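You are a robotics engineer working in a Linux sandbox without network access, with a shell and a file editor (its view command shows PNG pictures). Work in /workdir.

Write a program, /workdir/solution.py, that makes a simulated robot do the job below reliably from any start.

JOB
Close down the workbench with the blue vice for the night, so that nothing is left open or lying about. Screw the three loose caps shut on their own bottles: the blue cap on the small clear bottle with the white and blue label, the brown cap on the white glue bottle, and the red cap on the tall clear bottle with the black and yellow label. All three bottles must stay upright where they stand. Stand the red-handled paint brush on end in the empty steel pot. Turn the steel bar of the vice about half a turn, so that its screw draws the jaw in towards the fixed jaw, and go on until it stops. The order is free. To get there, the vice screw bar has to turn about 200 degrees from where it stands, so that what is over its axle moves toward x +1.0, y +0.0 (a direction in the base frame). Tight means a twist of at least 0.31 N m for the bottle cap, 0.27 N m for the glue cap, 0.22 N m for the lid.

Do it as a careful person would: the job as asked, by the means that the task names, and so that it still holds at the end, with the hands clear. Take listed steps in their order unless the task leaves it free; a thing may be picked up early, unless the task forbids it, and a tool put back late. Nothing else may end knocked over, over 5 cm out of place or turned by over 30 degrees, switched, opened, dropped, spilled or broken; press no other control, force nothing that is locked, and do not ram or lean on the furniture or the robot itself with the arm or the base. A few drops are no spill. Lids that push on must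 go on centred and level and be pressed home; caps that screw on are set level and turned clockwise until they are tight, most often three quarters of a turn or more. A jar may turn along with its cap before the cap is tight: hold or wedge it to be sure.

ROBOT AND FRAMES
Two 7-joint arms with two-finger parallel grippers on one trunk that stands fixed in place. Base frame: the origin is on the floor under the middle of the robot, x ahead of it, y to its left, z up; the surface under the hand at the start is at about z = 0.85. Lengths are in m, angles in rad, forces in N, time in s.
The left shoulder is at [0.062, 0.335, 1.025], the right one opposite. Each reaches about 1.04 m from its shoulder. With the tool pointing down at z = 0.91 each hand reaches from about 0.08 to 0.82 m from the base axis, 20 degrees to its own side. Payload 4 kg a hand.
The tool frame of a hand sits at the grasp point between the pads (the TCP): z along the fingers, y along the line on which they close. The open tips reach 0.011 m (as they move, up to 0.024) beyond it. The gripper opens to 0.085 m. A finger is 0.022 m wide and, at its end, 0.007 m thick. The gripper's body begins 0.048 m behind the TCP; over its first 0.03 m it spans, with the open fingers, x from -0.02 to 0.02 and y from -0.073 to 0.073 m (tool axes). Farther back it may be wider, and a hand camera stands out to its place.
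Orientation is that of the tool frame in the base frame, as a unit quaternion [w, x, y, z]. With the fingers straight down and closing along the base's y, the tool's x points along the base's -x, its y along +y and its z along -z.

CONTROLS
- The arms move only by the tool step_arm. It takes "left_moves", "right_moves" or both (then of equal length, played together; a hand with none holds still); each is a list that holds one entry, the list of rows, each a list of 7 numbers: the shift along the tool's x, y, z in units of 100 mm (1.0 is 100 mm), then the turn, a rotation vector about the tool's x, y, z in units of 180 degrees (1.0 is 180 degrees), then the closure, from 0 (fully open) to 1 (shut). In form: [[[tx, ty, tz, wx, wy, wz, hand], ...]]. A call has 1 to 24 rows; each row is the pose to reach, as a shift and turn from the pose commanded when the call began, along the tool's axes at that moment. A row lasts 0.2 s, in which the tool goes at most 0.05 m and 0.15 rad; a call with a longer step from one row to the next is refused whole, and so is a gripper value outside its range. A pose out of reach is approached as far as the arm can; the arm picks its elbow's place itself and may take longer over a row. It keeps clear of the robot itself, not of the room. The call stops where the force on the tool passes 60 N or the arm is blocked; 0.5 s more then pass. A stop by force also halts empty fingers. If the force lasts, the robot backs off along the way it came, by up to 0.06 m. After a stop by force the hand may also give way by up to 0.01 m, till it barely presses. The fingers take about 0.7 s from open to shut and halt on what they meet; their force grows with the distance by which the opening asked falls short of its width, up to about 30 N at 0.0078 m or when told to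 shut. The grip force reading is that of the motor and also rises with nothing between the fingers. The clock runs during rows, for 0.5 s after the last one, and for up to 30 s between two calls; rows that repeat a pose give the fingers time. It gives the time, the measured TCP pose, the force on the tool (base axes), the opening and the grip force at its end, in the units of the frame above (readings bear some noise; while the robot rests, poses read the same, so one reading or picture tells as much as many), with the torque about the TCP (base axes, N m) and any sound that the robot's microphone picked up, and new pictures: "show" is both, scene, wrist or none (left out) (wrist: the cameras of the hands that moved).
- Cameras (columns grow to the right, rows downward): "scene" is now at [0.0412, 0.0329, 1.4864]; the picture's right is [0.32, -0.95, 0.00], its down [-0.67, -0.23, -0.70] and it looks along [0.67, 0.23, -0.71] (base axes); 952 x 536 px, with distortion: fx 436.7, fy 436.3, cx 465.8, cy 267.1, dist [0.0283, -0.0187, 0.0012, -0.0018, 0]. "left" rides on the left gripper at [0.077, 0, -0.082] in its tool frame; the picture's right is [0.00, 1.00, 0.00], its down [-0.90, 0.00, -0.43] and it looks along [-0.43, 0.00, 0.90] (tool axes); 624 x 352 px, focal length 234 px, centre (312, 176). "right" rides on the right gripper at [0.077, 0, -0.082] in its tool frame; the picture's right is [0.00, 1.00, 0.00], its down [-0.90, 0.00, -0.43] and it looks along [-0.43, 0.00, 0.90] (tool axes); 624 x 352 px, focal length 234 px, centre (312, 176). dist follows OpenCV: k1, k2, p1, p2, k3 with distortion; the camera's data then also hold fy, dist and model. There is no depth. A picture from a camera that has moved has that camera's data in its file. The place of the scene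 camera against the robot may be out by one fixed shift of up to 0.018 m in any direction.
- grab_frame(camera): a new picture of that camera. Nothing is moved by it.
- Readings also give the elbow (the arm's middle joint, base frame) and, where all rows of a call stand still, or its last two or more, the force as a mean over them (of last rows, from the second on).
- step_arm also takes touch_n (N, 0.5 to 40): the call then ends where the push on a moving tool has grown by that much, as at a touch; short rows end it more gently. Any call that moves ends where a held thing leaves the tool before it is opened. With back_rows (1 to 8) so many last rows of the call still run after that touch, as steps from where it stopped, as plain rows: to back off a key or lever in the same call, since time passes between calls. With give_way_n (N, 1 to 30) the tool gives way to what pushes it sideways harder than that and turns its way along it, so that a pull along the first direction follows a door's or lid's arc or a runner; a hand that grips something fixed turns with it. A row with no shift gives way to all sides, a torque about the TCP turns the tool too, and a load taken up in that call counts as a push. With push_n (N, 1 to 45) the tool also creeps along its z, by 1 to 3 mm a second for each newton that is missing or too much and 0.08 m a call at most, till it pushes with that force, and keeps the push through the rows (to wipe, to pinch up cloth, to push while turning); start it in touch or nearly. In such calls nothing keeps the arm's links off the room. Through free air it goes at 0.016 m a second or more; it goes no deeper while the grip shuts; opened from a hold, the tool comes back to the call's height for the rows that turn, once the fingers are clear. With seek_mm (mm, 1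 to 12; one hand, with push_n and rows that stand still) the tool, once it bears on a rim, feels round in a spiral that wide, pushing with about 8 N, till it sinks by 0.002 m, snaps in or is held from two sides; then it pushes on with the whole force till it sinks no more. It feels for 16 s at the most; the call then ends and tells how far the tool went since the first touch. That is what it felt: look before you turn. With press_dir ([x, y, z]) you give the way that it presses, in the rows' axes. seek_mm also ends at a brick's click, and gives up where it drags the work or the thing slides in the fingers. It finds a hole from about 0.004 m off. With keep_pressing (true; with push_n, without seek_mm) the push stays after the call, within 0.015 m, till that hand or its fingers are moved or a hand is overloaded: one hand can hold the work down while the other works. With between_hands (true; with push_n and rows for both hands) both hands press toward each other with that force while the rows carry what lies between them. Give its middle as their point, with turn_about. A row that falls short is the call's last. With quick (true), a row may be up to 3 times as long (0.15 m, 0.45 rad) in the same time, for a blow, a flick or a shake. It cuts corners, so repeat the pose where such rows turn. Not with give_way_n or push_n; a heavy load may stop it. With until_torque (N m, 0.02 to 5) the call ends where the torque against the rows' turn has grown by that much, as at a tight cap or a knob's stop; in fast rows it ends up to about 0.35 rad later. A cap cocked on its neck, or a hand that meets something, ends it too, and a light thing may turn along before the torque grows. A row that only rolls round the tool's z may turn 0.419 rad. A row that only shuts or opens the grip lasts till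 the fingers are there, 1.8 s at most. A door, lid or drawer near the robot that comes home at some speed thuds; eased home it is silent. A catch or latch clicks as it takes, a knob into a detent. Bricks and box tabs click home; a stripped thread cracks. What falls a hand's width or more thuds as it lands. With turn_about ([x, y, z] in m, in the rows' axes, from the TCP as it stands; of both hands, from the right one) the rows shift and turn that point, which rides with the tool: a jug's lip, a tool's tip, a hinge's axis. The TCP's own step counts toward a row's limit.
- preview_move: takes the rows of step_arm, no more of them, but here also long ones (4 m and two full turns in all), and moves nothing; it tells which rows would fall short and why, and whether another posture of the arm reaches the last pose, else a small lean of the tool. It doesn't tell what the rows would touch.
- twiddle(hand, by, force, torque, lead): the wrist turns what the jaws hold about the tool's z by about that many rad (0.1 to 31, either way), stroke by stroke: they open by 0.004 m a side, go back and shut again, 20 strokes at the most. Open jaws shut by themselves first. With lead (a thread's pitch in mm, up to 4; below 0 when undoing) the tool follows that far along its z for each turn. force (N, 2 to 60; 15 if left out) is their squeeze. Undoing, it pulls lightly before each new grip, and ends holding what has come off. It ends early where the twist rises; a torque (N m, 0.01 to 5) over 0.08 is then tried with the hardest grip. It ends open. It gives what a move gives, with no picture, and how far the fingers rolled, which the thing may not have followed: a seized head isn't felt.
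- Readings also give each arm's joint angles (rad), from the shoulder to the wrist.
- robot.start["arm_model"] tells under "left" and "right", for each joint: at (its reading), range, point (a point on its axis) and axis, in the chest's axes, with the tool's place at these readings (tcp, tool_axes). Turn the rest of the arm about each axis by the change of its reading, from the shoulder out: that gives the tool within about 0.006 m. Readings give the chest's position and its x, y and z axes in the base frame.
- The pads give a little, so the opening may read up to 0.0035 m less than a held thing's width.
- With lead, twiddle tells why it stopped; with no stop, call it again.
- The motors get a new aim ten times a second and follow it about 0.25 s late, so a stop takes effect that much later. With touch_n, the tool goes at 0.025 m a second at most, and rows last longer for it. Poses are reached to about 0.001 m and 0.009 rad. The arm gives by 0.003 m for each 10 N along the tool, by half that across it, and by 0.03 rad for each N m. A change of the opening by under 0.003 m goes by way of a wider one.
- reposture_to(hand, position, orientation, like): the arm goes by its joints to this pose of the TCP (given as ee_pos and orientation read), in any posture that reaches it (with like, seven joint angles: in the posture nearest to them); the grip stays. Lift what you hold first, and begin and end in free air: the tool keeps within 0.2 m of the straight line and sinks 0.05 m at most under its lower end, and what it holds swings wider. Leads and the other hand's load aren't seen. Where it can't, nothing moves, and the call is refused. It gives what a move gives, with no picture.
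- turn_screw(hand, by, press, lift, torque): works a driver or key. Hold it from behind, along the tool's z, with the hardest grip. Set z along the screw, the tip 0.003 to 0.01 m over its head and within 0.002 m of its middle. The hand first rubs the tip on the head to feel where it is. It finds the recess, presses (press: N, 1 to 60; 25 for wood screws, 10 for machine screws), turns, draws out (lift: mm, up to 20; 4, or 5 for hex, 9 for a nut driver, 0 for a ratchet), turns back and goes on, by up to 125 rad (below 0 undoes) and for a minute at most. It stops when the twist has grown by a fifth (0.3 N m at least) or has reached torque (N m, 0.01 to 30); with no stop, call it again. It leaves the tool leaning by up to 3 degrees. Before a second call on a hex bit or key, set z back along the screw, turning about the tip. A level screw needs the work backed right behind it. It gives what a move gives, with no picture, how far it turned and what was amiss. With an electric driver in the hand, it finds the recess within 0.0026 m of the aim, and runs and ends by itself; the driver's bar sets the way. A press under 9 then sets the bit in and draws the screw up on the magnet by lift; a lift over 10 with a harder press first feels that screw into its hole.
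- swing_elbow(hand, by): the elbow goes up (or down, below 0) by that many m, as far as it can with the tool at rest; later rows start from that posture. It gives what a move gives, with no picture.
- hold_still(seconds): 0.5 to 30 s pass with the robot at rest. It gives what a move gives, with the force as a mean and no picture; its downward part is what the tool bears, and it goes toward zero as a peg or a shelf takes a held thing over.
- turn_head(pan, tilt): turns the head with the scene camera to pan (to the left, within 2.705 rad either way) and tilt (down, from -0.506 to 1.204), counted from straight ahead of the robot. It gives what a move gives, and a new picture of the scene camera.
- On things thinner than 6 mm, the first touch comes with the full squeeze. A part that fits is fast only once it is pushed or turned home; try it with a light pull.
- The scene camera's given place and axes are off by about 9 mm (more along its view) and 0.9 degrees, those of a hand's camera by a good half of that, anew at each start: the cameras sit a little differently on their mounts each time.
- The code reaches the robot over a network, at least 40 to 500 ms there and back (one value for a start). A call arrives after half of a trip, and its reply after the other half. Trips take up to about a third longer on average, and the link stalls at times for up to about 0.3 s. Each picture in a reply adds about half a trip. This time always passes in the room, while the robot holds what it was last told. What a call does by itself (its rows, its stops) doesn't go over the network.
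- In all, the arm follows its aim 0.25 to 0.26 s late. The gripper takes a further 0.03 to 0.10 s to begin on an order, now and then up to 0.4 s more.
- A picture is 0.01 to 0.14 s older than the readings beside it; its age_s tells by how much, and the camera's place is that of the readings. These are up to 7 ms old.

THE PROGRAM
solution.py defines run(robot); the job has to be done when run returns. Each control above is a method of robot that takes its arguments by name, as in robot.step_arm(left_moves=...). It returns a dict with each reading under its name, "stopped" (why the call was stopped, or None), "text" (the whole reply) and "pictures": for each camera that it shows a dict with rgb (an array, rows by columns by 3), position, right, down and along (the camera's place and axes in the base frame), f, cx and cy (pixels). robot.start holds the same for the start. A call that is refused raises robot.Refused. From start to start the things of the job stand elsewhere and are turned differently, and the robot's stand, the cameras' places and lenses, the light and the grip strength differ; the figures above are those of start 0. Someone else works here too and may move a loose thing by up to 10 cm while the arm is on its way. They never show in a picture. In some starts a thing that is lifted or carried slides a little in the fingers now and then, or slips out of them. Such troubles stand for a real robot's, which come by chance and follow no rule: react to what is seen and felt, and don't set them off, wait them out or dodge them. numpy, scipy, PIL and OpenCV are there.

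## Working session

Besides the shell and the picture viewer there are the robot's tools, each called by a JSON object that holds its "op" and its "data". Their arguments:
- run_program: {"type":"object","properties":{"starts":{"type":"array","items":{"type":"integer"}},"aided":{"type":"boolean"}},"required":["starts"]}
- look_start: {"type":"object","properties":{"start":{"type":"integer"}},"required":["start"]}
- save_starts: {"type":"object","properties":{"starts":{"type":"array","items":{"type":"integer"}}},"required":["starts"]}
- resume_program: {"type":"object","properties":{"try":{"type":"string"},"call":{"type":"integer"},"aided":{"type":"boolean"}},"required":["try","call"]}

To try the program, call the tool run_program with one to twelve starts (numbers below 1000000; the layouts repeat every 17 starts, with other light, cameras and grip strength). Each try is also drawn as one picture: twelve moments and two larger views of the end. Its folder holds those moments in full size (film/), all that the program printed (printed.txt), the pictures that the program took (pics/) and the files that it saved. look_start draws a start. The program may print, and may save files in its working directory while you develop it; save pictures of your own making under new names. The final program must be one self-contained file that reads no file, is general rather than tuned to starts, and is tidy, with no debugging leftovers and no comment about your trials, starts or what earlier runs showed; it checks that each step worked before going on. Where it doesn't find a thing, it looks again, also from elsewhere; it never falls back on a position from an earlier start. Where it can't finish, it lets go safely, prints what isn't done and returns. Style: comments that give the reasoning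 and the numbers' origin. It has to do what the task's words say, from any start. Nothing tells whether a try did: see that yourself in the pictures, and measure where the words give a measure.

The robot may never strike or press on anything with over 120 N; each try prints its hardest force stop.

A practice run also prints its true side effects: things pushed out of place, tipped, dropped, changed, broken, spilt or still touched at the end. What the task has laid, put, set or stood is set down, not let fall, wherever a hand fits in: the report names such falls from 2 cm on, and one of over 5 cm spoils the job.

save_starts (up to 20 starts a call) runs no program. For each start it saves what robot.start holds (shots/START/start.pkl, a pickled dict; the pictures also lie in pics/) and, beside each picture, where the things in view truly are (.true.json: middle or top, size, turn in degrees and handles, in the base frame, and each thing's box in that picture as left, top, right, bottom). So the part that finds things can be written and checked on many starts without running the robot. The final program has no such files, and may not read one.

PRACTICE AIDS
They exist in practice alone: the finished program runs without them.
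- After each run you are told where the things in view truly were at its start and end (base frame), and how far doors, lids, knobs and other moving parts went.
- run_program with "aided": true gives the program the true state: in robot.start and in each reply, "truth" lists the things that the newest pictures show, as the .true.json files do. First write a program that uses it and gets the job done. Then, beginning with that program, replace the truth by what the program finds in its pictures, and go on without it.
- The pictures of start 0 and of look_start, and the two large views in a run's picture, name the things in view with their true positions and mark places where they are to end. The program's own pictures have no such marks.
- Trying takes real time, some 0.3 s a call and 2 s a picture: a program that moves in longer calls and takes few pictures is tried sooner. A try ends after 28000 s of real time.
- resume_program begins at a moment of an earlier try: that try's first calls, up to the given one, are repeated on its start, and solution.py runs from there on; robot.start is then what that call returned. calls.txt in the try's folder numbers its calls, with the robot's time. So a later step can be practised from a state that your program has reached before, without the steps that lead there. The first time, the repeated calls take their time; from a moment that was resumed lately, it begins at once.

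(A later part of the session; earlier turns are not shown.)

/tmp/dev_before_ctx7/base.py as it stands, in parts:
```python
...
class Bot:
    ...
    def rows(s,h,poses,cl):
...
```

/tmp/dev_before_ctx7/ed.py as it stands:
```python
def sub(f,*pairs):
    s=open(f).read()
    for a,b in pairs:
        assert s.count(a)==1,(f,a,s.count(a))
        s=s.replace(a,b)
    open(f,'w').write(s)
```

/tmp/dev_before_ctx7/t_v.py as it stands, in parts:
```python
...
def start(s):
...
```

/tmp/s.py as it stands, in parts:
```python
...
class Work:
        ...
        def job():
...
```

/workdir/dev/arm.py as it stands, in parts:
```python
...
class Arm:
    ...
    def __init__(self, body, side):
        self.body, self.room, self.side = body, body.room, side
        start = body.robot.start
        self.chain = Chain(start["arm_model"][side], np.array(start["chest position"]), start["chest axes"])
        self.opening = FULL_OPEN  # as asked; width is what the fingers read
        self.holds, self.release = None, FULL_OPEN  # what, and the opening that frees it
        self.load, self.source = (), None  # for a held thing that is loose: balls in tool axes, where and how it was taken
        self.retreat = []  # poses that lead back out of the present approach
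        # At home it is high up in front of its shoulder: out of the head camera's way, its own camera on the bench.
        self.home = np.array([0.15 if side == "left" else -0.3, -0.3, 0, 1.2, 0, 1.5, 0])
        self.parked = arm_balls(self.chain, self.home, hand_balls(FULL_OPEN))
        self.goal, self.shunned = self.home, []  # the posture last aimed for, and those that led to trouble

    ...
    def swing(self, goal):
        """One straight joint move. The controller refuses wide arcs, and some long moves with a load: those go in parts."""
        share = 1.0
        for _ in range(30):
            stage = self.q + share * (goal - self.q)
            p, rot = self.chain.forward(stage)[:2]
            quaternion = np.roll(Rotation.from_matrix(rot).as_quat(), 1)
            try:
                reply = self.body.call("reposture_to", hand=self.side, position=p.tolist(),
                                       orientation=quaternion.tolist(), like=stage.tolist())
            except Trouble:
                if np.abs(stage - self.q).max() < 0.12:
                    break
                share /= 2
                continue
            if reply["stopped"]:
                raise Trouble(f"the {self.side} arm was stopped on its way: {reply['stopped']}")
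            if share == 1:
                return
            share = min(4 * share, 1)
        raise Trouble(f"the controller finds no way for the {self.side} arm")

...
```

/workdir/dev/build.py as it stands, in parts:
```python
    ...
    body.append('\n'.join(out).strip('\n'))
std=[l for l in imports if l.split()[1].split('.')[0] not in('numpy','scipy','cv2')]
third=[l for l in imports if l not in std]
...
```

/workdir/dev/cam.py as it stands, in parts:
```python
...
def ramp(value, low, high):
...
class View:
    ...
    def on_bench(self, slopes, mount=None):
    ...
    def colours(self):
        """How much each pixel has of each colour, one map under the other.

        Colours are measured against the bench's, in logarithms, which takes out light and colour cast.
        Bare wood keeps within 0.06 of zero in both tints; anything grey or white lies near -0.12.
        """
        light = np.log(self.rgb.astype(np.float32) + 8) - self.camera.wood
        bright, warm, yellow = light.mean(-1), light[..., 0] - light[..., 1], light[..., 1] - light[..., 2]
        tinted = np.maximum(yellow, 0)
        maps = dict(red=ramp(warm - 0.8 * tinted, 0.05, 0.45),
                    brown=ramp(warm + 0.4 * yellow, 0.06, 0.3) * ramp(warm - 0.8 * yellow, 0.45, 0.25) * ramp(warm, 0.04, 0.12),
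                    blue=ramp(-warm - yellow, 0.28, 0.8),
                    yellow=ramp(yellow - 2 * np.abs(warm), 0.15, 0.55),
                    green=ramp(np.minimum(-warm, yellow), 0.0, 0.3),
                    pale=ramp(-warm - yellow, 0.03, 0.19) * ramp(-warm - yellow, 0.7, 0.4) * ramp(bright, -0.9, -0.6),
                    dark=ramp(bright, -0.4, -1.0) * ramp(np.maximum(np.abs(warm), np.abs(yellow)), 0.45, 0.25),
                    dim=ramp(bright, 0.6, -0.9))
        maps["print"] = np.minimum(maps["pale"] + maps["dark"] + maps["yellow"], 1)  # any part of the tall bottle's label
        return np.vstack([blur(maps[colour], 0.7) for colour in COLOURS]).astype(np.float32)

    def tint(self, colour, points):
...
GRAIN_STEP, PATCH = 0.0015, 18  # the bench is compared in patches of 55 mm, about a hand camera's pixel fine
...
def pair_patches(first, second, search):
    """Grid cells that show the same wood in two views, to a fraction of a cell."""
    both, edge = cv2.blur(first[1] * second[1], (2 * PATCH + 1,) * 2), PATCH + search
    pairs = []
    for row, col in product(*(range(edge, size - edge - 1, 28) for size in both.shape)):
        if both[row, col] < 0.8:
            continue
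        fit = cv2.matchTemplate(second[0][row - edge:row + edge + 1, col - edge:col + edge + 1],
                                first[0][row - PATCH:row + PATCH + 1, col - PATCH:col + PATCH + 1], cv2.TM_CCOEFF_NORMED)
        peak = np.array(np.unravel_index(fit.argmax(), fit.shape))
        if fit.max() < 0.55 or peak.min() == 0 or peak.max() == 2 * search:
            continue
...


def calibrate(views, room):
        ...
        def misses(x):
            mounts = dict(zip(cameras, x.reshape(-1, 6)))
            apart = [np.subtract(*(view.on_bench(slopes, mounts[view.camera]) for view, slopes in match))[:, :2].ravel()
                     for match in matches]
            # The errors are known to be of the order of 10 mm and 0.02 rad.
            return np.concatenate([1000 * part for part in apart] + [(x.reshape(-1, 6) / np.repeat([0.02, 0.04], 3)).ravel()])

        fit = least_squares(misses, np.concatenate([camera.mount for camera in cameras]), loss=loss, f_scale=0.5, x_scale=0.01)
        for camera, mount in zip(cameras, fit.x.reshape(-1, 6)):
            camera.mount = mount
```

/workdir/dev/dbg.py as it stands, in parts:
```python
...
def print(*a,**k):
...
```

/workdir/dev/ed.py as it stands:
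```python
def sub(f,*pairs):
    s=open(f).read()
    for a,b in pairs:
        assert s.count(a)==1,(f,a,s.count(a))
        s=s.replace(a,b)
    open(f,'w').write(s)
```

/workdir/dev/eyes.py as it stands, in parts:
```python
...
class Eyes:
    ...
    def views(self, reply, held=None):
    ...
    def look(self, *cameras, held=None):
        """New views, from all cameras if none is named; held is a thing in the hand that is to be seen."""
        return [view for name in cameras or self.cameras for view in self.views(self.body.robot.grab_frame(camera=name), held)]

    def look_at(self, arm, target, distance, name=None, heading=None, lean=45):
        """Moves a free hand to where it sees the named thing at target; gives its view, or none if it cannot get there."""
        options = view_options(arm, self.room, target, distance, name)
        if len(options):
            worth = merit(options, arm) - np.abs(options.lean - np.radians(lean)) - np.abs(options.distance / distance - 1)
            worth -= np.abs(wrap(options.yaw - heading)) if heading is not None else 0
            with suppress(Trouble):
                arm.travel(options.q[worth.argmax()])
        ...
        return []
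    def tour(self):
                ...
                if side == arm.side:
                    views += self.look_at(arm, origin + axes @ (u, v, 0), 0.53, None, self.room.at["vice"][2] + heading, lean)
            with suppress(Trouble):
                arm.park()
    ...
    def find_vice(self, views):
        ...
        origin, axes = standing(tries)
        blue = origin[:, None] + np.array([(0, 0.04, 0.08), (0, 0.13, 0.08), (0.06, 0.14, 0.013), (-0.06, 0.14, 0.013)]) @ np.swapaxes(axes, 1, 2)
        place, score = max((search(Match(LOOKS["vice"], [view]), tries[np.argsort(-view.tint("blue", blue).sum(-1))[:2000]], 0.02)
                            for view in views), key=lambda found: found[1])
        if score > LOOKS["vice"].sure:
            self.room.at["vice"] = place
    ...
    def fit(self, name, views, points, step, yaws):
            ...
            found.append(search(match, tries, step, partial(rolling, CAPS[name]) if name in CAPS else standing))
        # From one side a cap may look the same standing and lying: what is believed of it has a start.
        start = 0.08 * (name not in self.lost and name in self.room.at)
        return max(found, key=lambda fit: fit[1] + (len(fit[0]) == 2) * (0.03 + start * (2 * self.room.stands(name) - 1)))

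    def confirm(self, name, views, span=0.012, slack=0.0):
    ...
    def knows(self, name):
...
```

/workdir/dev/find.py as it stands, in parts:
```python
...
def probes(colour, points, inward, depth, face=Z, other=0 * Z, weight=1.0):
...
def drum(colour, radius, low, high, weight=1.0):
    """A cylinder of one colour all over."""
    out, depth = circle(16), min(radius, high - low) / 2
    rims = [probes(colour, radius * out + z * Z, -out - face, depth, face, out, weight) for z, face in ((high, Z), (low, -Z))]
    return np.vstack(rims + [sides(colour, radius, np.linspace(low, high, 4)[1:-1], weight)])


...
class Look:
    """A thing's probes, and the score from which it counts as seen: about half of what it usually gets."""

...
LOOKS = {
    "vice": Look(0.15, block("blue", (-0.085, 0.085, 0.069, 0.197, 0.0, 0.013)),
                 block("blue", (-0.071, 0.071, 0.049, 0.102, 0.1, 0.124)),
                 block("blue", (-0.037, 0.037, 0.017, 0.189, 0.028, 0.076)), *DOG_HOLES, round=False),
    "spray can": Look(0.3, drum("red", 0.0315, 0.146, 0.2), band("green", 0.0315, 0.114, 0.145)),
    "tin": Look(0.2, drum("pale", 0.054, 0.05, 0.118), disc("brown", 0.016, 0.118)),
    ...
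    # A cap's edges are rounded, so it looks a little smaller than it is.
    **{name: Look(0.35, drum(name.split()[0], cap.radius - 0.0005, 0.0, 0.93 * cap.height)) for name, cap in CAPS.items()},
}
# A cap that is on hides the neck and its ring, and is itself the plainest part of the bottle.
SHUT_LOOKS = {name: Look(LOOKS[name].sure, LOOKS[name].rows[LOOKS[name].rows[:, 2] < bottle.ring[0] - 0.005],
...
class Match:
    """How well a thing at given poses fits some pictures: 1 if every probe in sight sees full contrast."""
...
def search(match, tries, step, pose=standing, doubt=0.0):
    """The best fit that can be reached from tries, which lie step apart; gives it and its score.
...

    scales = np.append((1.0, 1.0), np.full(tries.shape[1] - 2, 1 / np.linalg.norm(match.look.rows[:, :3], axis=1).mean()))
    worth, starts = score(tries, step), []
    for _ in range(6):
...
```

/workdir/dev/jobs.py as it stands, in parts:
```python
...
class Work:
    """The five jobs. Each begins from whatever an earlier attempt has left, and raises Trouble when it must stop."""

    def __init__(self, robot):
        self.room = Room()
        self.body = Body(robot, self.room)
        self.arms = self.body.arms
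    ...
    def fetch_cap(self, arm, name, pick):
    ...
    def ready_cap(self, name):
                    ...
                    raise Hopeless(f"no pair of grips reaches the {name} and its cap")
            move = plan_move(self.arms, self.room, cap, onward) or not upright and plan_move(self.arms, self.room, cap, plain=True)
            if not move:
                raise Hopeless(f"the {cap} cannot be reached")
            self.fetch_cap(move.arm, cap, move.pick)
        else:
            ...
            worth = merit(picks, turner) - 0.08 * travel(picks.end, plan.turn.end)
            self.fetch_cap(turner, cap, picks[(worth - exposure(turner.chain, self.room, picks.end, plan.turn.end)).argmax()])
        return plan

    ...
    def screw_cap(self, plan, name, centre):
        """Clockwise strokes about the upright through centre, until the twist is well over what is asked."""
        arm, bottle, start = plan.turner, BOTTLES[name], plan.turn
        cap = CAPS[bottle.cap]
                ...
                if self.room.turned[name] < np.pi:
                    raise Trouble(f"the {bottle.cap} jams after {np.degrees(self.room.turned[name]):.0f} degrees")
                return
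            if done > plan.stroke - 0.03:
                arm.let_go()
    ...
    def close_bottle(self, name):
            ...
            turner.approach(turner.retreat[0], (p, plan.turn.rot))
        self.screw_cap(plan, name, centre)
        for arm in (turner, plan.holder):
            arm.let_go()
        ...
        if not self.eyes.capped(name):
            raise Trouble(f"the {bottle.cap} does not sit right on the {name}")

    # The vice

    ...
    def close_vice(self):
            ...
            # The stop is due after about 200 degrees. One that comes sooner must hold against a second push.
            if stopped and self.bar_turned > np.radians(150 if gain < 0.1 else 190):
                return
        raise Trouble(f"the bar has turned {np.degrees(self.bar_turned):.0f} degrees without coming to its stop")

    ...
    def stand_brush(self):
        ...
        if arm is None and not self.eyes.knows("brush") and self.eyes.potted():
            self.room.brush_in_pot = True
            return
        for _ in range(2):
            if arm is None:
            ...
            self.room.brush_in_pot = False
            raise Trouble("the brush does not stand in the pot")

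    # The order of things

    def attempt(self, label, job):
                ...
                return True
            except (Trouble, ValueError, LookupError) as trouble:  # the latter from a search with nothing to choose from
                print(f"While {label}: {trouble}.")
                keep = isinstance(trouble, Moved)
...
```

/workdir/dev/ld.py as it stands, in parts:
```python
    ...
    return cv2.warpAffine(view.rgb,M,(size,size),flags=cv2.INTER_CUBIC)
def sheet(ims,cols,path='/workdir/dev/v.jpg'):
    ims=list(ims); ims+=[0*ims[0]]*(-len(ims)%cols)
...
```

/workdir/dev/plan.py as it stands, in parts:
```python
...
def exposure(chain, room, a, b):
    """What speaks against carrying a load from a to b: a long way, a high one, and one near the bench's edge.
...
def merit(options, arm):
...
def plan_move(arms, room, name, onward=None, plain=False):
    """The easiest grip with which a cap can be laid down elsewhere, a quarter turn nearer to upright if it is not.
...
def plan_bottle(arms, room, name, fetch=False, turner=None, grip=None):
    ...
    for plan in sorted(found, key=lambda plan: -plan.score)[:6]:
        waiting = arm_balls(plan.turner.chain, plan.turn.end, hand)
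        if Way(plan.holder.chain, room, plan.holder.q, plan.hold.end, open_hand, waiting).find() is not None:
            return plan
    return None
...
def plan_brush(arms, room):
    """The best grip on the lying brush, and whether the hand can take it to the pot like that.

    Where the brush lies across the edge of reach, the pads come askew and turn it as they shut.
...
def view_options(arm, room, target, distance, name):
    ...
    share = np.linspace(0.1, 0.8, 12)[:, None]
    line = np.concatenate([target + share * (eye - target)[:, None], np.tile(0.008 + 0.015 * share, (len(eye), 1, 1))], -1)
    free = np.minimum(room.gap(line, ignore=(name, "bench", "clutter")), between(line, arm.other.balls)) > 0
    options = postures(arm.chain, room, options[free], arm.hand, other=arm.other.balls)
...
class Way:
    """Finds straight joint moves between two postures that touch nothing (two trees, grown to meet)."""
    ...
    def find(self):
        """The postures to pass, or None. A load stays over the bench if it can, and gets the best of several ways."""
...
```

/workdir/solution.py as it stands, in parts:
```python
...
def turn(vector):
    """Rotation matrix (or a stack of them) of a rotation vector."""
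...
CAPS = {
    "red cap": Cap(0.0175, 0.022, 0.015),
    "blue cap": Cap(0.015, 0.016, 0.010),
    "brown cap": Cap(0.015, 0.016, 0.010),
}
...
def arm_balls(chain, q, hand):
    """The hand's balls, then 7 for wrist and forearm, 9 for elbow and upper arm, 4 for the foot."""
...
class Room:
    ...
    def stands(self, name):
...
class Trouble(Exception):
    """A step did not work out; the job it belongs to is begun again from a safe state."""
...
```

```bash
cd /workdir/dev; mkdir -p bak8; cp {kin,room,plan,arm,cam,find,eyes,jobs}.py bak8/; python3 - <<'EOF'
from ed import sub
sub('plan.py',('''    line = np.concatenate([target + share * (eye - target)[:, None], np.tile(0.008 + 0.015 * share, (len(eye), 1, 1))], -1)
''','''    radii = np.tile(0.008 + 0.015 * share, (len(eye), 1, 1))
    line = np.concatenate([target + share * (eye - target)[:, None], radii], -1)
'''),('''        waiting = arm_balls(plan.turner.chain, plan.turn.end, hand)
        if Way(plan.holder.chain, room, plan.holder.q, plan.hold.end, open_hand, waiting).find() is not None:
''','''        other = arm_balls(plan.turner.chain, plan.turn.end, hand)
        if Way(plan.holder.chain, room, plan.holder.q, plan.hold.end, open_hand, other).find() is not None:
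'''),('''    """The best grip on the lying brush, and whether the hand can take it to the pot like that.
''','''    """The best grip on the lying brush, and whether the hand can take it to the pot like that (direct).
'''))
sub('arm.py',('''        self.load, self.source = (), None  # for a held thing that is loose: balls in tool axes, where and how it was taken
''','''        self.load, self.source = (), None  # of a loose held thing: balls in tool axes, where and how it was taken
'''),('''        """One straight joint move. The controller refuses wide arcs, and some long moves with a load: those go in parts."""
''','''        """One straight joint move. Where the controller refuses it, as it does a wide arc, it goes in parts."""
'''))
sub('cam.py',('''                    brown=ramp(warm + 0.4 * yellow, 0.06, 0.3) * ramp(warm - 0.8 * yellow, 0.45, 0.25) * ramp(warm, 0.04, 0.12),
''','''                    brown=(ramp(warm + 0.4 * yellow, 0.06, 0.3) * ramp(warm - 0.8 * yellow, 0.45, 0.25)
                           * ramp(warm, 0.04, 0.12)),
'''),('''        maps["print"] = np.minimum(maps["pale"] + maps["dark"] + maps["yellow"], 1)  # any part of the tall bottle's label
''','''        maps["print"] = np.minimum(maps["pale"] + maps["dark"] + maps["yellow"], 1)  # all of the tall bottle's label
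'''),('''        fit = cv2.matchTemplate(second[0][row - edge:row + edge + 1, col - edge:col + edge + 1],
                                first[0][row - PATCH:row + PATCH + 1, col - PATCH:col + PATCH + 1], cv2.TM_CCOEFF_NORMED)
''','''        window = second[0][row - edge:row + edge + 1, col - edge:col + edge + 1]
        patch = first[0][row - PATCH:row + PATCH + 1, col - PATCH:col + PATCH + 1]
        fit = cv2.matchTemplate(window, patch, cv2.TM_CCOEFF_NORMED)
'''),('''            apart = [np.subtract(*(view.on_bench(slopes, mounts[view.camera]) for view, slopes in match))[:, :2].ravel()
                     for match in matches]
            # The errors are known to be of the order of 10 mm and 0.02 rad.
            return np.concatenate([1000 * part for part in apart] + [(x.reshape(-1, 6) / np.repeat([0.02, 0.04], 3)).ravel()])

        fit = least_squares(misses, np.concatenate([camera.mount for camera in cameras]), loss=loss, f_scale=0.5, x_scale=0.01)
''','''            apart = [np.subtract(*(view.on_bench(slopes, mounts[view.camera]) for view, slopes in match))
                     for match in matches]
            # Misses count in mm. The mounts' errors are known to be of the order of 10 mm and 0.02 rad.
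            unlikely = x.reshape(-1, 6) / np.repeat([0.02, 0.04], 3)
            return np.concatenate([1000 * part[:, :2].ravel() for part in apart] + [unlikely.ravel()])

        guess = np.concatenate([camera.mount for camera in cameras])
        fit = least_squares(misses, guess, loss=loss, f_scale=0.5, x_scale=0.01)
'''))
sub('find.py',('''    rims = [probes(colour, radius * out + z * Z, -out - face, depth, face, out, weight) for z, face in ((high, Z), (low, -Z))]
''','''    rims = [probes(colour, radius * out + z * Z, -out - face, depth, face, out, weight)
            for z, face in ((high, Z), (low, -Z))]
'''),('''    **{name: Look(0.35, drum(name.split()[0], cap.radius - 0.0005, 0.0, 0.93 * cap.height)) for name, cap in CAPS.items()},
''','''    **{name: Look(0.35, drum(name.split()[0], cap.radius - 0.0005, 0.0, 0.93 * cap.height))
       for name, cap in CAPS.items()},
'''),('''    scales = np.append((1.0, 1.0), np.full(tries.shape[1] - 2, 1 / np.linalg.norm(match.look.rows[:, :3], axis=1).mean()))
''','''    lever = np.linalg.norm(match.look.rows[:, :3], axis=1).mean()  # makes turns comparable with shifts
    scales = np.append((1.0, 1.0), np.full(tries.shape[1] - 2, 1 / lever))
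'''),('''and the score from which it counts as seen: about half of what it usually gets."""''','''and the score from which it counts as seen: about half of what a clear view gives."""'''))
sub('eyes.py',('''        return [view for name in cameras or self.cameras for view in self.views(self.body.robot.grab_frame(camera=name), held)]
''','''        replies = [self.body.robot.grab_frame(camera=name) for name in cameras or self.cameras]
        return [view for reply in replies for view in self.views(reply, held)]
'''),('''        """Moves a free hand to where it sees the named thing at target; gives its view, or none if it cannot get there."""
''','''        """Moves a free hand to where it sees the named thing at target; gives its view, if it gets there."""
'''),('''            worth = merit(options, arm) - np.abs(options.lean - np.radians(lean)) - np.abs(options.distance / distance - 1)
''','''            worth = merit(options, arm) - np.abs(options.lean - np.radians(lean))
            worth -= np.abs(options.distance / distance - 1)
'''),('''                    views += self.look_at(arm, origin + axes @ (u, v, 0), 0.53, None, self.room.at["vice"][2] + heading, lean)
''','''                    heading += self.room.at["vice"][2]
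                    views += self.look_at(arm, origin + axes @ (u, v, 0), 0.53, None, heading, lean)
'''),('''        blue = origin[:, None] + np.array([(0, 0.04, 0.08), (0, 0.13, 0.08), (0.06, 0.14, 0.013), (-0.06, 0.14, 0.013)]) @ np.swapaxes(axes, 1, 2)
        place, score = max((search(Match(LOOKS["vice"], [view]), tries[np.argsort(-view.tint("blue", blue).sum(-1))[:2000]], 0.02)
                            for view in views), key=lambda found: found[1])
''','''        paint = np.array([(0, 0.04, 0.08), (0, 0.13, 0.08), (0.06, 0.14, 0.013), (-0.06, 0.14, 0.013)])
        paint = origin[:, None] + paint @ np.swapaxes(axes, 1, 2)
        found = []
        for view in views:
            likely = np.argsort(-view.tint("blue", paint).sum(-1))[:2000]
            found.append(search(Match(LOOKS["vice"], [view]), tries[likely], 0.02))
        place, score = max(found, key=lambda fit: fit[1])
'''),('''        start = 0.08 * (name not in self.lost and name in self.room.at)
        return max(found, key=lambda fit: fit[1] + (len(fit[0]) == 2) * (0.03 + start * (2 * self.room.stands(name) - 1)))
''','''        bonus = 0.03 + self.knows(name) * (0.08 if self.room.stands(name) else -0.08)
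        return max(found, key=lambda fit: fit[1] + bonus * (len(fit[0]) == 2))
'''),('''what is believed of it has a start.''','''what is believed of it has a lead.'''))
sub('jobs.py',('''            move = plan_move(self.arms, self.room, cap, onward) or not upright and plan_move(self.arms, self.room, cap, plain=True)
''','''            move = plan_move(self.arms, self.room, cap, onward)
            if not move and not upright:
                move = plan_move(self.arms, self.room, cap, plain=True)
'''),('''            self.fetch_cap(turner, cap, picks[(worth - exposure(turner.chain, self.room, picks.end, plan.turn.end)).argmax()])
''','''            worth -= exposure(turner.chain, self.room, picks.end, plan.turn.end)
            self.fetch_cap(turner, cap, picks[worth.argmax()])
'''),('''            except (Trouble, ValueError, LookupError) as trouble:  # the latter from a search with nothing to choose from
''','''            except (Trouble, ValueError, LookupError) as trouble:  # the latter two: nothing was left to choose from
'''))
EOF
python3 build.py head kin room plan arm cam find eyes jobs; awk 'length>120{print FILENAME": "FNR": "length}' ../solution.py; python3 unused.py; grep -n -i -E "#.*\b(start|starts|run|runs|trial|tried|seen in|practice|test)\b" ../solution.py; python3 build.py kin room plan arm cam find eyes jobs dbg
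```

```text
def run
[]
181:# on the bench's level under the middle of the bar, u runs along the bench, v along the screw
1810:FREE_TURN = np.radians(215)  # a cap needs three quarters of a turn, and starts to bite some 30 degrees before
```

{"op": "run_program", "data": {"starts": [126], "aided": true}}

```text
start 126: the program ran to its end; ended at 601 s after 310 calls; force stops 0; side effects: none; picture: runs/029_start126/film.png
truly, at the start (base frame, m): alcohol bottle middle [0.513, 0.21, 0.924], turned -59.0 degrees; round glue bottle middle [0.329, 0.423, 0.914], turned -144.0 degrees; sugar soap bottle middle [0.631, 0.427, 0.971], turned 176.0 degrees; paint brush middle [0.564, -0.009, 0.856], turned -134.0 degrees; brush pot middle [0.69, 0.007, 0.89], turned -46.0 degrees; foam model stand middle [1.564, -1.463, 0.943], turned -90.0 degrees; vice screw bar middle [0.38, -0.149, 0.896], turned to 200.0 degrees (shut 0.0, open 200.0); vice jaw middle [0.38, -0.074, 0.92], slid to 0.0033 (shut 0.0, open 0.08); wood stain tin middle [0.45, 0.425, 0.909], turned -10.0 degrees; bottle cap middle [0.501, 0.12, 0.858], turned -90.0 degrees; glue cap middle [0.411, 0.12, 0.858], turned -90.0 degrees; lid middle [0.591, 0.12, 0.861], turned -90.0 degrees
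truly, at the end (base frame, m): alcohol bottle middle [0.513, 0.21, 0.924], turned -59.0 degrees; round glue bottle middle [0.33, 0.422, 0.914], turned -146.0 degrees; sugar soap bottle middle [0.632, 0.428, 0.971], turned 176.0 degrees; paint brush middle [0.69, 0.008, 0.931], turned 88.0 degrees; brush pot middle [0.69, 0.007, 0.89], turned -46.0 degrees; foam model stand middle [1.564, -1.463, 0.943], turned -90.0 degrees; vice screw bar middle [0.38, -0.145, 0.896], turned to -0.0 degrees (shut 0.0, open 200.0); lid middle [0.632, 0.428, 1.086], turned 15.0 degrees; bottle cap middle [0.513, 0.21, 0.994], turned 130.0 degrees; glue cap middle [0.33, 0.422, 0.974], turned 9.0 degrees
truly, parts that move: vice screw bar turns from 0 (shut) to 200 (open) degrees: 200 at the start, -0 to 200 on the way, -0 at the end; vice jaw slides from 0 (shut) to 80 (open) mm: 3.3 at the start, -0 to 3.3 on the way, -0 at the end; left side bench drawer slides from 0 (shut) to 385 (open) mm: 0 at the start, 0 to 0 on the way, 0 at the end
Done: closing the glue bottle.
Done: closing the small bottle.
Done: closing the tall bottle.
Done: standing the brush in the pot.
Done: closing the vice.
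All five jobs are done.
```

```bash
cd /workdir; ls runs | tail -3; head -c 400 solution.py; echo; tail -5 solution.py; grep -E "confirm .* bottle|pinpoint \['.* bottle|text:|stop:" runs/029_start126/log.txt | cut -c1-170
```

```text
028_start127
028_start128
029_start126
import time as _time, pickle as _pickle
from collections import namedtuple
from contextlib import suppress
from copy import copy
from functools import cached_property
from functools import partial
from itertools import combinations
from itertools import product
from types import SimpleNamespace as Plan

import cv2
import numpy as np
from scipy.optimize import least_squares
from scipy.sparse.csgrap
Match.score=_m
_po=Eyes.potted
def _pt(self):
    _S.clear(); r=_po(self); _p('      potted',_S); return r
Eyes.potted=_pt
      confirm glue bottle 1v s=0.31 True err [ 0.8 -0.3]
  pinpoint ['glue bottle'] t=98.3 real=2 v16 left [0.3303 0.4233 1.0938] w 0.0288 True
      confirm glue bottle 2v s=0.34 True err [0.8 0.2]
  pinpoint ['glue bottle'] t=114.8 real=2 v18 right [0.3034 0.3478 0.9206] w 0.0851 True
      confirm glue bottle 1v s=0.30 True err [ 0.8 -0.3]
    stop: 139.0 stopped in row 5 (left hand): the force on the tool changed by as much as was asked; the commanded pose now li 
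    text: 156.8 the left tool went since the first touch: [-0.0025, 0.0023, 0.0001]
      confirm small bottle 1v s=0.45 True err [ 0.3 -0. ]
  pinpoint ['small bottle'] t=250.3 real=1 v29 left [0.5219 0.2281 1.1139] w 0.0295 True
      confirm small bottle 2v s=0.32 True err [ 0.8 -0. ]
  pinpoint ['small bottle'] t=263.6 real=2 v31 right [0.4367 0.1821 0.9325] w 0.0847 True
      confirm small bottle 1v s=0.49 True err [ 0.3 -0.3]
    stop: 289.0 stopped in row 4 (left hand): the force on the tool changed by as much as was asked; the commanded pose now li 
    stop: 292.9 stopped in row 4 (left hand): it sank and bears again, or is held from two sides; the commanded pose is now th 
    text: 292.9 the left tool went since the first touch: [-0.001, -0.0005, -0.0092]
      confirm tall bottle 1v s=0.42 True err [ 0.6 -1.4]
  pinpoint ['tall bottle'] t=377.4 real=1 v42 left [0.6257 0.3916 1.2032] w 0.0339 True
      confirm tall bottle 2v s=0.34 True err [ 0.6 -0.6]
  pinpoint ['tall bottle'] t=386.6 real=2 v44 right [0.6215 0.3413 0.9796] w 0.0853 True
      confirm tall bottle 1v s=0.30 True err [ 0.1 -0.4]
    stop: 403.4 stopped in row 5 (left hand): the force on the tool changed by as much as was asked; the commanded pose now li 
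    stop: 410.1 stopped in row 4 (left hand): it sank and bears again, or is held from two sides; the commanded pose is now th 
    text: 410.1 the left tool went since the first touch: [-0.0015, -0.0026, -0.0153]
    stop: 544.0 stopped in row 3 (right hand): the force on the tool changed by as much as was asked; the commanded pose now l 
    stop: 592.8 stopped in row 19 (right hand): the force on the tool changed by as much as was asked; the commanded pose now  
```

View /workdir/runs/029_start126/film.png

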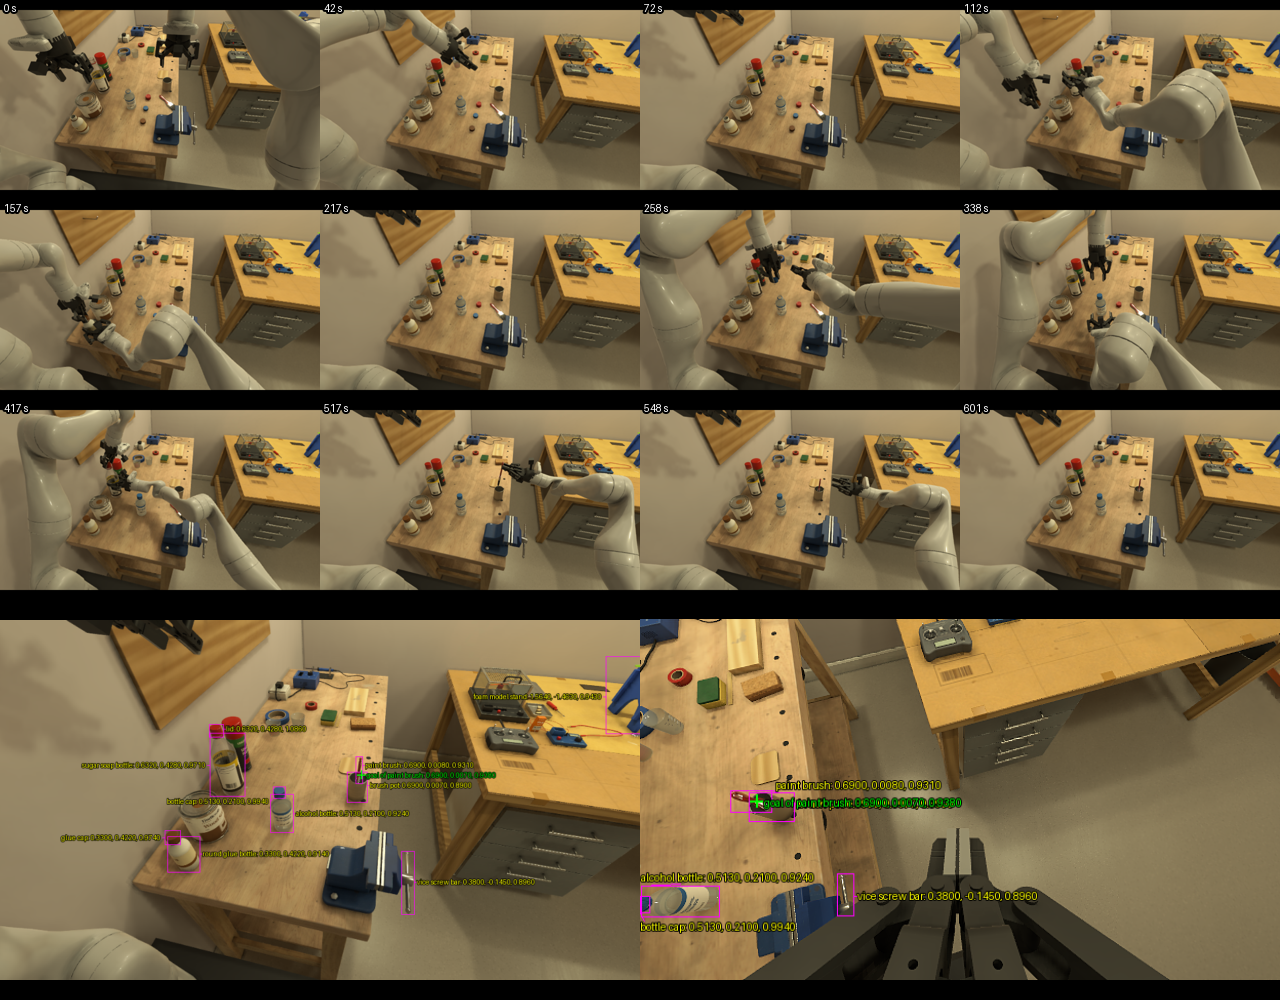

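```bash
cd /workdir; sed -n 14,50p runs/029_start126/log.txt | cut -c1-260; grep -h "went since" runs/02[1-9]*/log.txt | sed 's/.*touch: //' | awk -F'[][,]' '{printf "%.1f/%.1f ", 1000*sqrt($2*$2+$3*$3), 1000*$4}'
```

```text
      hunt pot 11v s=0.65 True err [1.4 0.1]
      hunt brush 11v s=0.46 True err [ 0.7  1.7 -9. ]
      hunt red cap 11v s=0.66/0.51 True err [1.2 0.6]
      hunt blue cap 11v s=0.68/0.57 True err [1.2 0.5]
      hunt brown cap 11v s=0.65/0.39 True err [0.5 0.7]
  survey [] t=46.7 real=76 v10 None
  glance [] t=46.7 real=19 v13 None
      confirm brown cap 1v s=0.77/0.59 True err [-0.   0.2]
  tell_ends ['brown cap'] t=82.0 real=0 v14 None
  pinpoint ['brown cap'] t=82.0 real=1 v14 left [0.4112 0.121  0.9608] w 0.0483 True
      confirm brown cap 1v s=0.78/0.68 True err [ 0.7 -0.1]
  tell_ends ['brown cap'] t=85.5 real=0 v15 None
  pinpoint ['brown cap'] t=85.5 real=1 v15 left [0.4104 0.1207 0.9047] w 0.0483 True
  fetch_cap ['brown cap'] t=94.8 real=21 v15 left [0.4109 0.1205 0.9605] w 0.029 None
  ready_cap ['glue bottle'] t=94.8 real=26 v15 sc 8.1 turn left yaw -61 lean 0 roll 0 stroke 80 gap 24 | hold yaw 70 lean 87 roll 0 h 0.066 in 0.016 gap 11
      confirm glue bottle 1v s=0.31 True err [ 0.8 -0.3]
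  pinpoint ['glue bottle'] t=98.3 real=2 v16 left [0.3303 0.4233 1.0938] w 0.0288 True
      confirm glue bottle 2v s=0.34 True err [0.8 0.2]
  pinpoint ['glue bottle'] t=114.8 real=2 v18 right [0.3034 0.3478 0.9206] w 0.0851 True
  hold_bottle ['glue bottle'] t=128.1 real=38 v18 right [0.3285 0.4188 0.9164] w 0.0512 None
      confirm glue bottle 1v s=0.30 True err [ 0.8 -0.3]
      in_hand 1 ['0.67'] [0. 0. 0.] err (array([0.7, 0.1, 2.7]), 0)
  held_cap [] t=128.1 real=1 v20 left [0.3302 0.4233 1.094 ] w 0.0288 [0.     0.     0.0257]
    stop: 139.0 stopped in row 5 (left hand): the force on the tool changed by as much as was asked; the commanded pose now li 
    text: 156.8 the left tool went since the first touch: [-0.0025, 0.0023, 0.0001]
  seat_cap ['glue bottle'] t=157.7 real=40 v20 left [0.3278 0.424  0.9916] w 0.0288 [0.3293 0.4233 0.9659]
[-0.03][0.04][0.00][0.02][-0.04][0.02][-0.01][0.08][0.02][0.04][0.00][0.05][0.20][0.31][0.39][0.46]  screw_cap ['glue bottle'] t=194.0 real=49 v20 None
      score 0.66
  capped ['glue bottle'] t=199.3 real=4 v23 True
Done: closing the glue bottle.
  glance [] t=217.2 real=4 v26 None
      confirm blue cap 1v s=0.79/0.72 True err [ 0.2 -0. ]
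  tell_ends ['blue cap'] t=230.8 real=0 v27 None
  pinpoint ['blue cap'] t=230.8 real=1 v27 left [0.5134 0.1045 0.9603] w 0.0482 True
      confirm blue cap 1v s=0.80/0.62 True err [0.4 1.2]
  tell_ends ['blue cap'] t=234.2 real=0 v28 None
  pinpoint ['blue cap'] t=234.2 real=1 v28 left [0.5063 0.1133 0.9076] w 0.0482 True
1.9/-9.3 3.3/-9.3 1.4/-16.0 3.9/-15.1 1.3/-9.3 1.7/-9.2 3.5/0.0 2.6/-9.2 2.5/-9.4 0.7/-9.3 3.5/-9.2 3.7/-15.0 2.8/-9.3 2.2/-9.3 2.7/-16.0 0.9/-15.9 1.6/-9.8 2.5/-9.3 4.5/-15.2 6.3/0.1 0.8/-15.1 2.6/-8.9 0.9/-9.4 1.9/0.2 2.1/-9.3 2.5/-9.3 2.3/-14.4 2.1/-9.3 6.3/0.3 0.1/-15.1 0.3/-15.0 0.8/-9.9 4.2/0.4 3.4/0.1 1.1/-9.2 3.0/-15.3 
```

```bash
cd /workdir/dev; python3 - <<'EOF'
from ed import sub
sub('build.py',('''std=[l for l in imports''','''merged={}
for l in imports:
    k,_,v=l.partition(' import ') if l.startswith('from') else (l,'','')
    merged.setdefault(k,[]).append(v)
imports=[k+' import '+', '.join(sorted(v)) if k.startswith('from') else k for k,v in merged.items()]
std=[l for l in imports'''))
EOF
python3 build.py head kin room plan arm cam find eyes jobs; sed -n 1,32p ../solution.py; grep -n -E "truth|pickle|open\(|print\(" ../solution.py; cp ../solution.py final_v1.py
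```

```text
"""Closes down the workbench: three caps screwed on, the brush stood in its pot, the vice drawn shut.

The file builds up from the arms' kinematics to run(), which is at its end:
  Room      holds where the things are, and tells how near the arms come to them.
  planning  picks grips, postures and ways that clear everything, from many candidates at once.
  Arm       turns poses into the robot's calls.
  Eyes      learns how the cameras sit, and finds the things by fitting their outlines to the pictures.
  Work      does the five jobs, checks each step by sight or feel, and begins anew after a mishap.

The sizes and colours below are those of the things themselves and of the bench that the vice is bolted to.
Where anything stands is found from the pictures of the run. Lengths are in m, angles in rad and forces
in N, in the base frame unless it says otherwise.
"""
from collections import namedtuple
from contextlib import suppress
from copy import copy
from functools import cached_property, partial
from itertools import combinations, product
from types import SimpleNamespace as Plan

import cv2
import numpy as np
from scipy.optimize import least_squares
from scipy.sparse.csgraph import dijkstra
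from scipy.spatial.transform import Rotation

X, Y, Z = np.eye(3)


def turn(vector):
    """Rotation matrix (or a stack of them) of a rotation vector."""
    vector = np.asarray(vector, float)
2213:                print(f"Done: {label}.")
2216:                print(f"While {label}: {trouble}.")
2238:                print(f"The {arm.side} hand has found no place for the {arm.holds}.")
2251:        print(f"Cannot begin: {trouble}.")
2253:    print("Not done: " + ", ".join(jobs) + "." if jobs else "All five jobs are done.")
```

{"op": "run_program", "data": {"starts": [204], "aided": false}}

```text
start 204: the program ran to its end; ended at 599 s after 308 calls; force stops 0; side effects: none; picture: runs/030_start204/film.png
truly, at the start (base frame, m): alcohol bottle middle [0.608, 0.326, 0.924], turned -96.0 degrees; round glue bottle middle [0.333, 0.087, 0.914], turned 128.0 degrees; sugar soap bottle middle [0.878, 0.257, 0.971], turned -116.0 degrees; paint brush middle [0.568, -0.082, 0.856], turned -150.0 degrees; brush pot middle [0.887, -0.064, 0.89], turned 179.0 degrees; foam model stand middle [1.564, -1.513, 0.943], turned -90.0 degrees; vice screw bar middle [0.38, -0.199, 0.896], turned to 200.0 degrees (shut 0.0, open 200.0); vice jaw middle [0.38, -0.124, 0.92], slid to 0.0033 (shut 0.0, open 0.08); wood stain tin middle [0.45, 0.375, 0.909], turned -10.0 degrees; glue cap middle [0.544, 0.07, 0.858], turned -90.0 degrees
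truly, at the end (base frame, m): alcohol bottle middle [0.608, 0.326, 0.924], turned -96.0 degrees; round glue bottle middle [0.333, 0.087, 0.914], turned 127.0 degrees; sugar soap bottle middle [0.879, 0.256, 0.971], turned -117.0 degrees; paint brush middle [0.885, -0.064, 0.931], turned 61.0 degrees; brush pot middle [0.887, -0.064, 0.89], turned 179.0 degrees; foam model stand middle [1.564, -1.513, 0.943], turned -90.0 degrees; vice screw bar middle [0.38, -0.195, 0.896], turned to -0.0 degrees (shut 0.0, open 200.0)
truly, parts that move: vice screw bar turns from 0 (shut) to 200 (open) degrees: 200 at the start, -0 to 200 on the way, -0 at the end; vice jaw slides from 0 (shut) to 80 (open) mm: 3.3 at the start, -0 to 3.3 on the way, -0 at the end; left side bench drawer slides from 0 (shut) to 385 (open) mm: 0 at the start, 0 to 0 on the way, 0 at the end
Done: closing the glue bottle.
Done: closing the small bottle.
Done: closing the tall bottle.
Done: standing the brush in the pot.
Done: closing the vice.
All five jobs are done.
```

View /workdir/runs/030_start204/film.png

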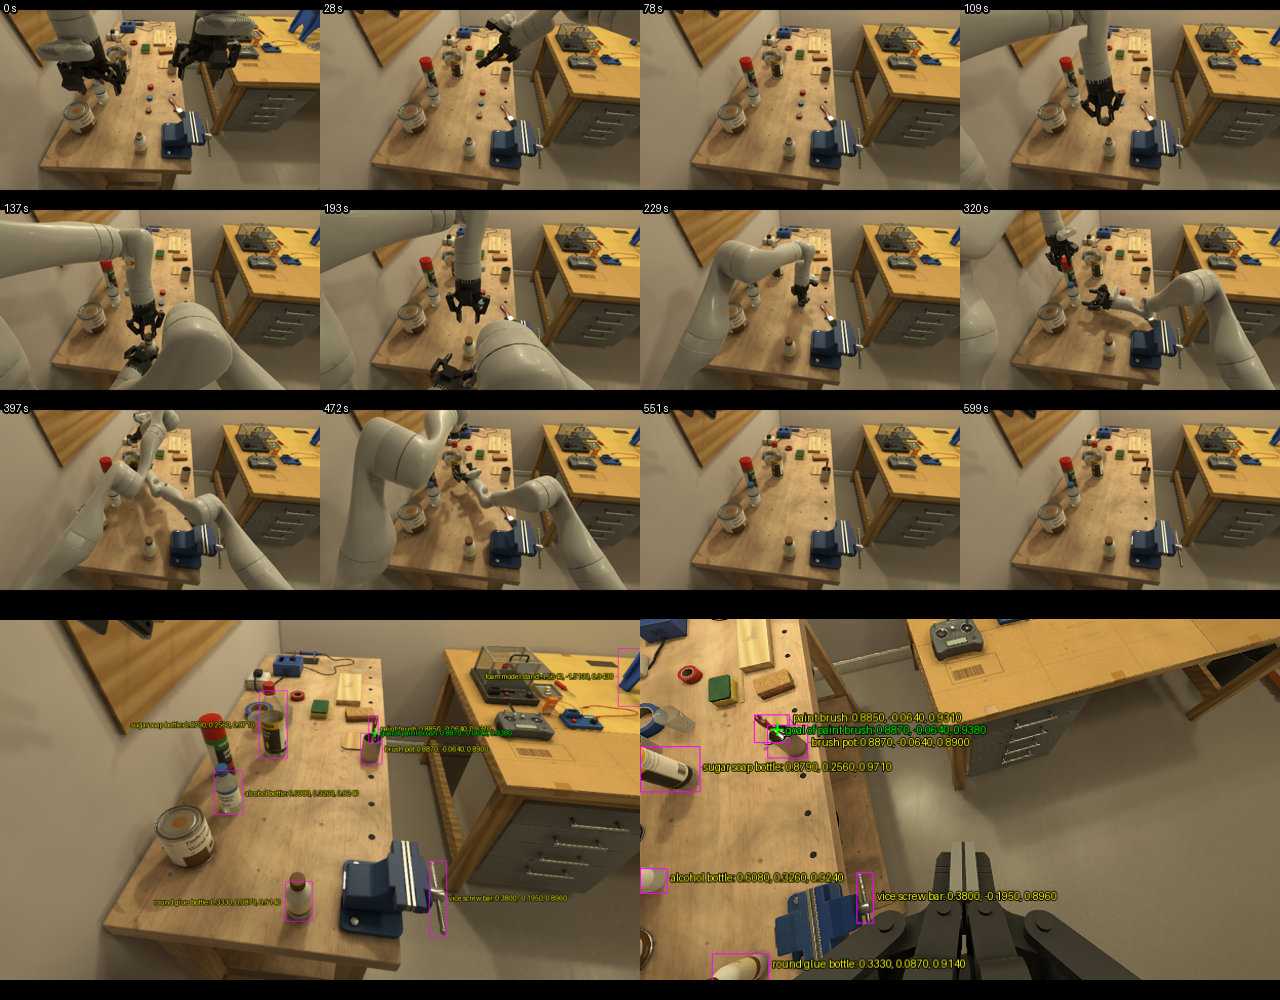

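```bash
cd /workdir; cmp solution.py dev/final_v1.py && echo same; ls runs/030_start204 runs/030_start204/film; ls runs/030_start204/pics | tail -12; ls runs/030_start204/pics | wc -l; sed -n '60,75p' runs/030_start204/calls.txt | cut -c1-300
```

```text
same
runs/030_start204:
calls.txt
film
film.png
pics
printed.txt
solution.py

runs/030_start204/film:
00_0s.png
01_28s.png
02_78s.png
03_109s.png
04_137s.png
05_193s.png
06_229s.png
07_320s.png
08_397s.png
09_472s.png
10_551s.png
11_599s.png
320_left.json
320_left.png
321_right.json
321_right.png
322_scene.json
322_scene.png
324_right.json
324_right.png
333_right.json
333_right.png
342_right.json
342_right.png
150
60 151.4 s step_arm
61 152.4 s step_arm
62 154.0 s step_arm
63 157.1 s step_arm
64 158.3 s step_arm
65 161.4 s step_arm
66 163.1 s step_arm
67 165.5 s step_arm
68 166.5 s step_arm
69 167.6 s step_arm
70 168.6 s step_arm
71 169.7 s step_arm
72 171.0 s step_arm
73 174.1 s step_arm
74 175.2 s step_arm
75 176.2 s step_arm
```

```bash
cd /workdir/dev; python3 - <<'EOF'
from ed import sub
sub('jobs.py',
('''    """The five jobs. Each begins from whatever an earlier attempt has left, and raises Trouble when it must stop."""
''','''    """The five jobs.

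    Each begins from whatever an earlier attempt has left. It tells how it ended, or raises Trouble when it must stop.
    """
'''),
('''        """Clockwise strokes about the upright through centre, until the twist is well over what is asked."""
''','''        """Clockwise strokes about the upright through centre, until the twist is well over what is asked; gives it."""
'''),
('''degrees")
                return
            if done''','''degrees")
                return twist
            if done'''),
('''        self.screw_cap(plan, name, centre)
''','''        twist = self.screw_cap(plan, name, centre)
'''),
('''            raise Trouble(f"the {bottle.cap} does not sit right on the {name}")
''','''            raise Trouble(f"the {bottle.cap} does not sit right on the {name}")
        return f"tight at {twist:.2f} N m after {np.degrees(self.room.turned[name]):.0f} degrees"
'''),
('''np.radians(150 if gain < 0.1 else 190):
                return
''','''np.radians(150 if gain < 0.1 else 190):
                return f"at its stop after {np.degrees(self.bar_turned):.0f} degrees"
'''),
('''            self.room.brush_in_pot = True
            return
''','''            self.room.brush_in_pot = True
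            return "it is found standing there"
'''),
('''            raise Trouble("the brush does not stand in the pot")
''','''            raise Trouble("the brush does not stand in the pot")
        return "it stands on end"
'''),
('''                job()
                print(f"Done: {label}.")
''','''                print(f"Done {label}: {job()}.")
'''))
EOF
python3 build.py head kin room plan arm cam find eyes jobs; awk 'length>120{print FILENAME": "FNR": "length}' ../solution.py; cp ../solution.py final_v2.py; diff final_v1.py final_v2.py
cat > ends.py <<'EOF'
"""ends.py RUNPREFIX: the bench in the last film frame of each try -> dev/v.jpg"""
import sys,glob,cv2,numpy as np
ims=[]
for d in sorted(sum((glob.glob(f'/workdir/runs/{p}*') for p in sys.argv[1:]),[])):
    im=cv2.imread(sorted(glob.glob(d+'/film/*.png'))[-1]); h,w=im.shape[:2]
    im=cv2.resize(im[int(.08*h):int(.9*h),int(.2*w):int(.72*w)],(560,500),interpolation=cv2.INTER_CUBIC)
    cv2.putText(im,d.split('/')[-1],(4,18),0,.6,(0,255,0),2); ims.append(im)
c=min(3,len(ims)); ims+=[0*ims[0]]*(-len(ims)%c)
cv2.imwrite('/workdir/dev/v.jpg',np.vstack([np.hstack(ims[i:i+c]) for i in range(0,len(ims),c)]),[1,93])
EOF
```

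```text
1820c1820,1823
<     """The five jobs. Each begins from whatever an earlier attempt has left, and raises Trouble when it must stop."""
---
>     """The five jobs.
> 
>     Each begins from whatever an earlier attempt has left. It tells how it ended, or raises Trouble when it must stop.
>     """
2007c2010
<         """Clockwise strokes about the upright through centre, until the twist is well over what is asked."""
---
>         """Clockwise strokes about the upright through centre, until the twist is well over what is asked; gives it."""
2044c2047
<                 return
---
>                 return twist
2081c2084
<         self.screw_cap(plan, name, centre)
---
>         twist = self.screw_cap(plan, name, centre)
2086a2090
>         return f"tight at {twist:.2f} N m after {np.degrees(self.room.turned[name]):.0f} degrees"
2125c2129
<                 return
---
>                 return f"at its stop after {np.degrees(self.bar_turned):.0f} degrees"
2169c2173
<             return
---
>             return "it is found standing there"
2201a2206
>         return "it stands on end"
2212,2213c2217
<                 job()
<                 print(f"Done: {label}.")
---
>                 print(f"Done {label}: {job()}.")
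```

{"op": "run_program", "data": {"starts": [205], "aided": false}}

```text
start 205: the program ran to its end; ended at 531 s after 302 calls; force stops 0; side effects: none; picture: runs/031_start205/film.png
truly, at the start (base frame, m): alcohol bottle middle [0.605, 0.334, 0.924], turned 117.0 degrees; round glue bottle middle [0.651, 0.236, 0.914], turned -54.0 degrees; sugar soap bottle middle [0.824, 0.322, 0.971], turned 31.0 degrees; paint brush middle [0.634, 0.029, 0.856], turned -152.0 degrees; brush pot middle [0.962, 0.282, 0.89], turned 165.0 degrees; foam model stand middle [1.564, -1.463, 0.943], turned -90.0 degrees; vice screw bar middle [0.38, -0.149, 0.896], turned to 200.0 degrees (shut 0.0, open 200.0); vice jaw middle [0.38, -0.074, 0.92], slid to 0.0033 (shut 0.0, open 0.08); wood stain tin middle [0.45, 0.425, 0.909], turned -10.0 degrees; glue cap middle [0.593, 0.12, 0.858], turned -90.0 degrees
truly, at the end (base frame, m): alcohol bottle middle [0.605, 0.334, 0.924], turned 117.0 degrees; round glue bottle middle [0.651, 0.236, 0.914], turned -54.0 degrees; sugar soap bottle middle [0.825, 0.324, 0.971], turned 31.0 degrees; paint brush middle [0.949, 0.27, 0.924], turned 42.0 degrees; brush pot middle [0.962, 0.282, 0.89], turned 165.0 degrees; foam model stand middle [1.564, -1.463, 0.943], turned -90.0 degrees; vice screw bar middle [0.38, -0.145, 0.896], turned to -0.0 degrees (shut 0.0, open 200.0)
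truly, parts that move: vice screw bar turns from 0 (shut) to 200 (open) degrees: 200 at the start, -0 to 200 on the way, -0 at the end; vice jaw slides from 0 (shut) to 80 (open) mm: 3.3 at the start, -0 to 3.3 on the way, -0 at the end; left side bench drawer slides from 0 (shut) to 385 (open) mm: 0 at the start, 0 to 0 on the way, 0 at the end
Done closing the glue bottle: tight at 0.49 N m after 264 degrees.
Done closing the small bottle: tight at 0.48 N m after 263 degrees.
Done closing the tall bottle: tight at 0.42 N m after 264 degrees.
Done standing the brush in the pot: it stands on end.
Done closing the vice: at its stop after 199 degrees.
All five jobs are done.
```

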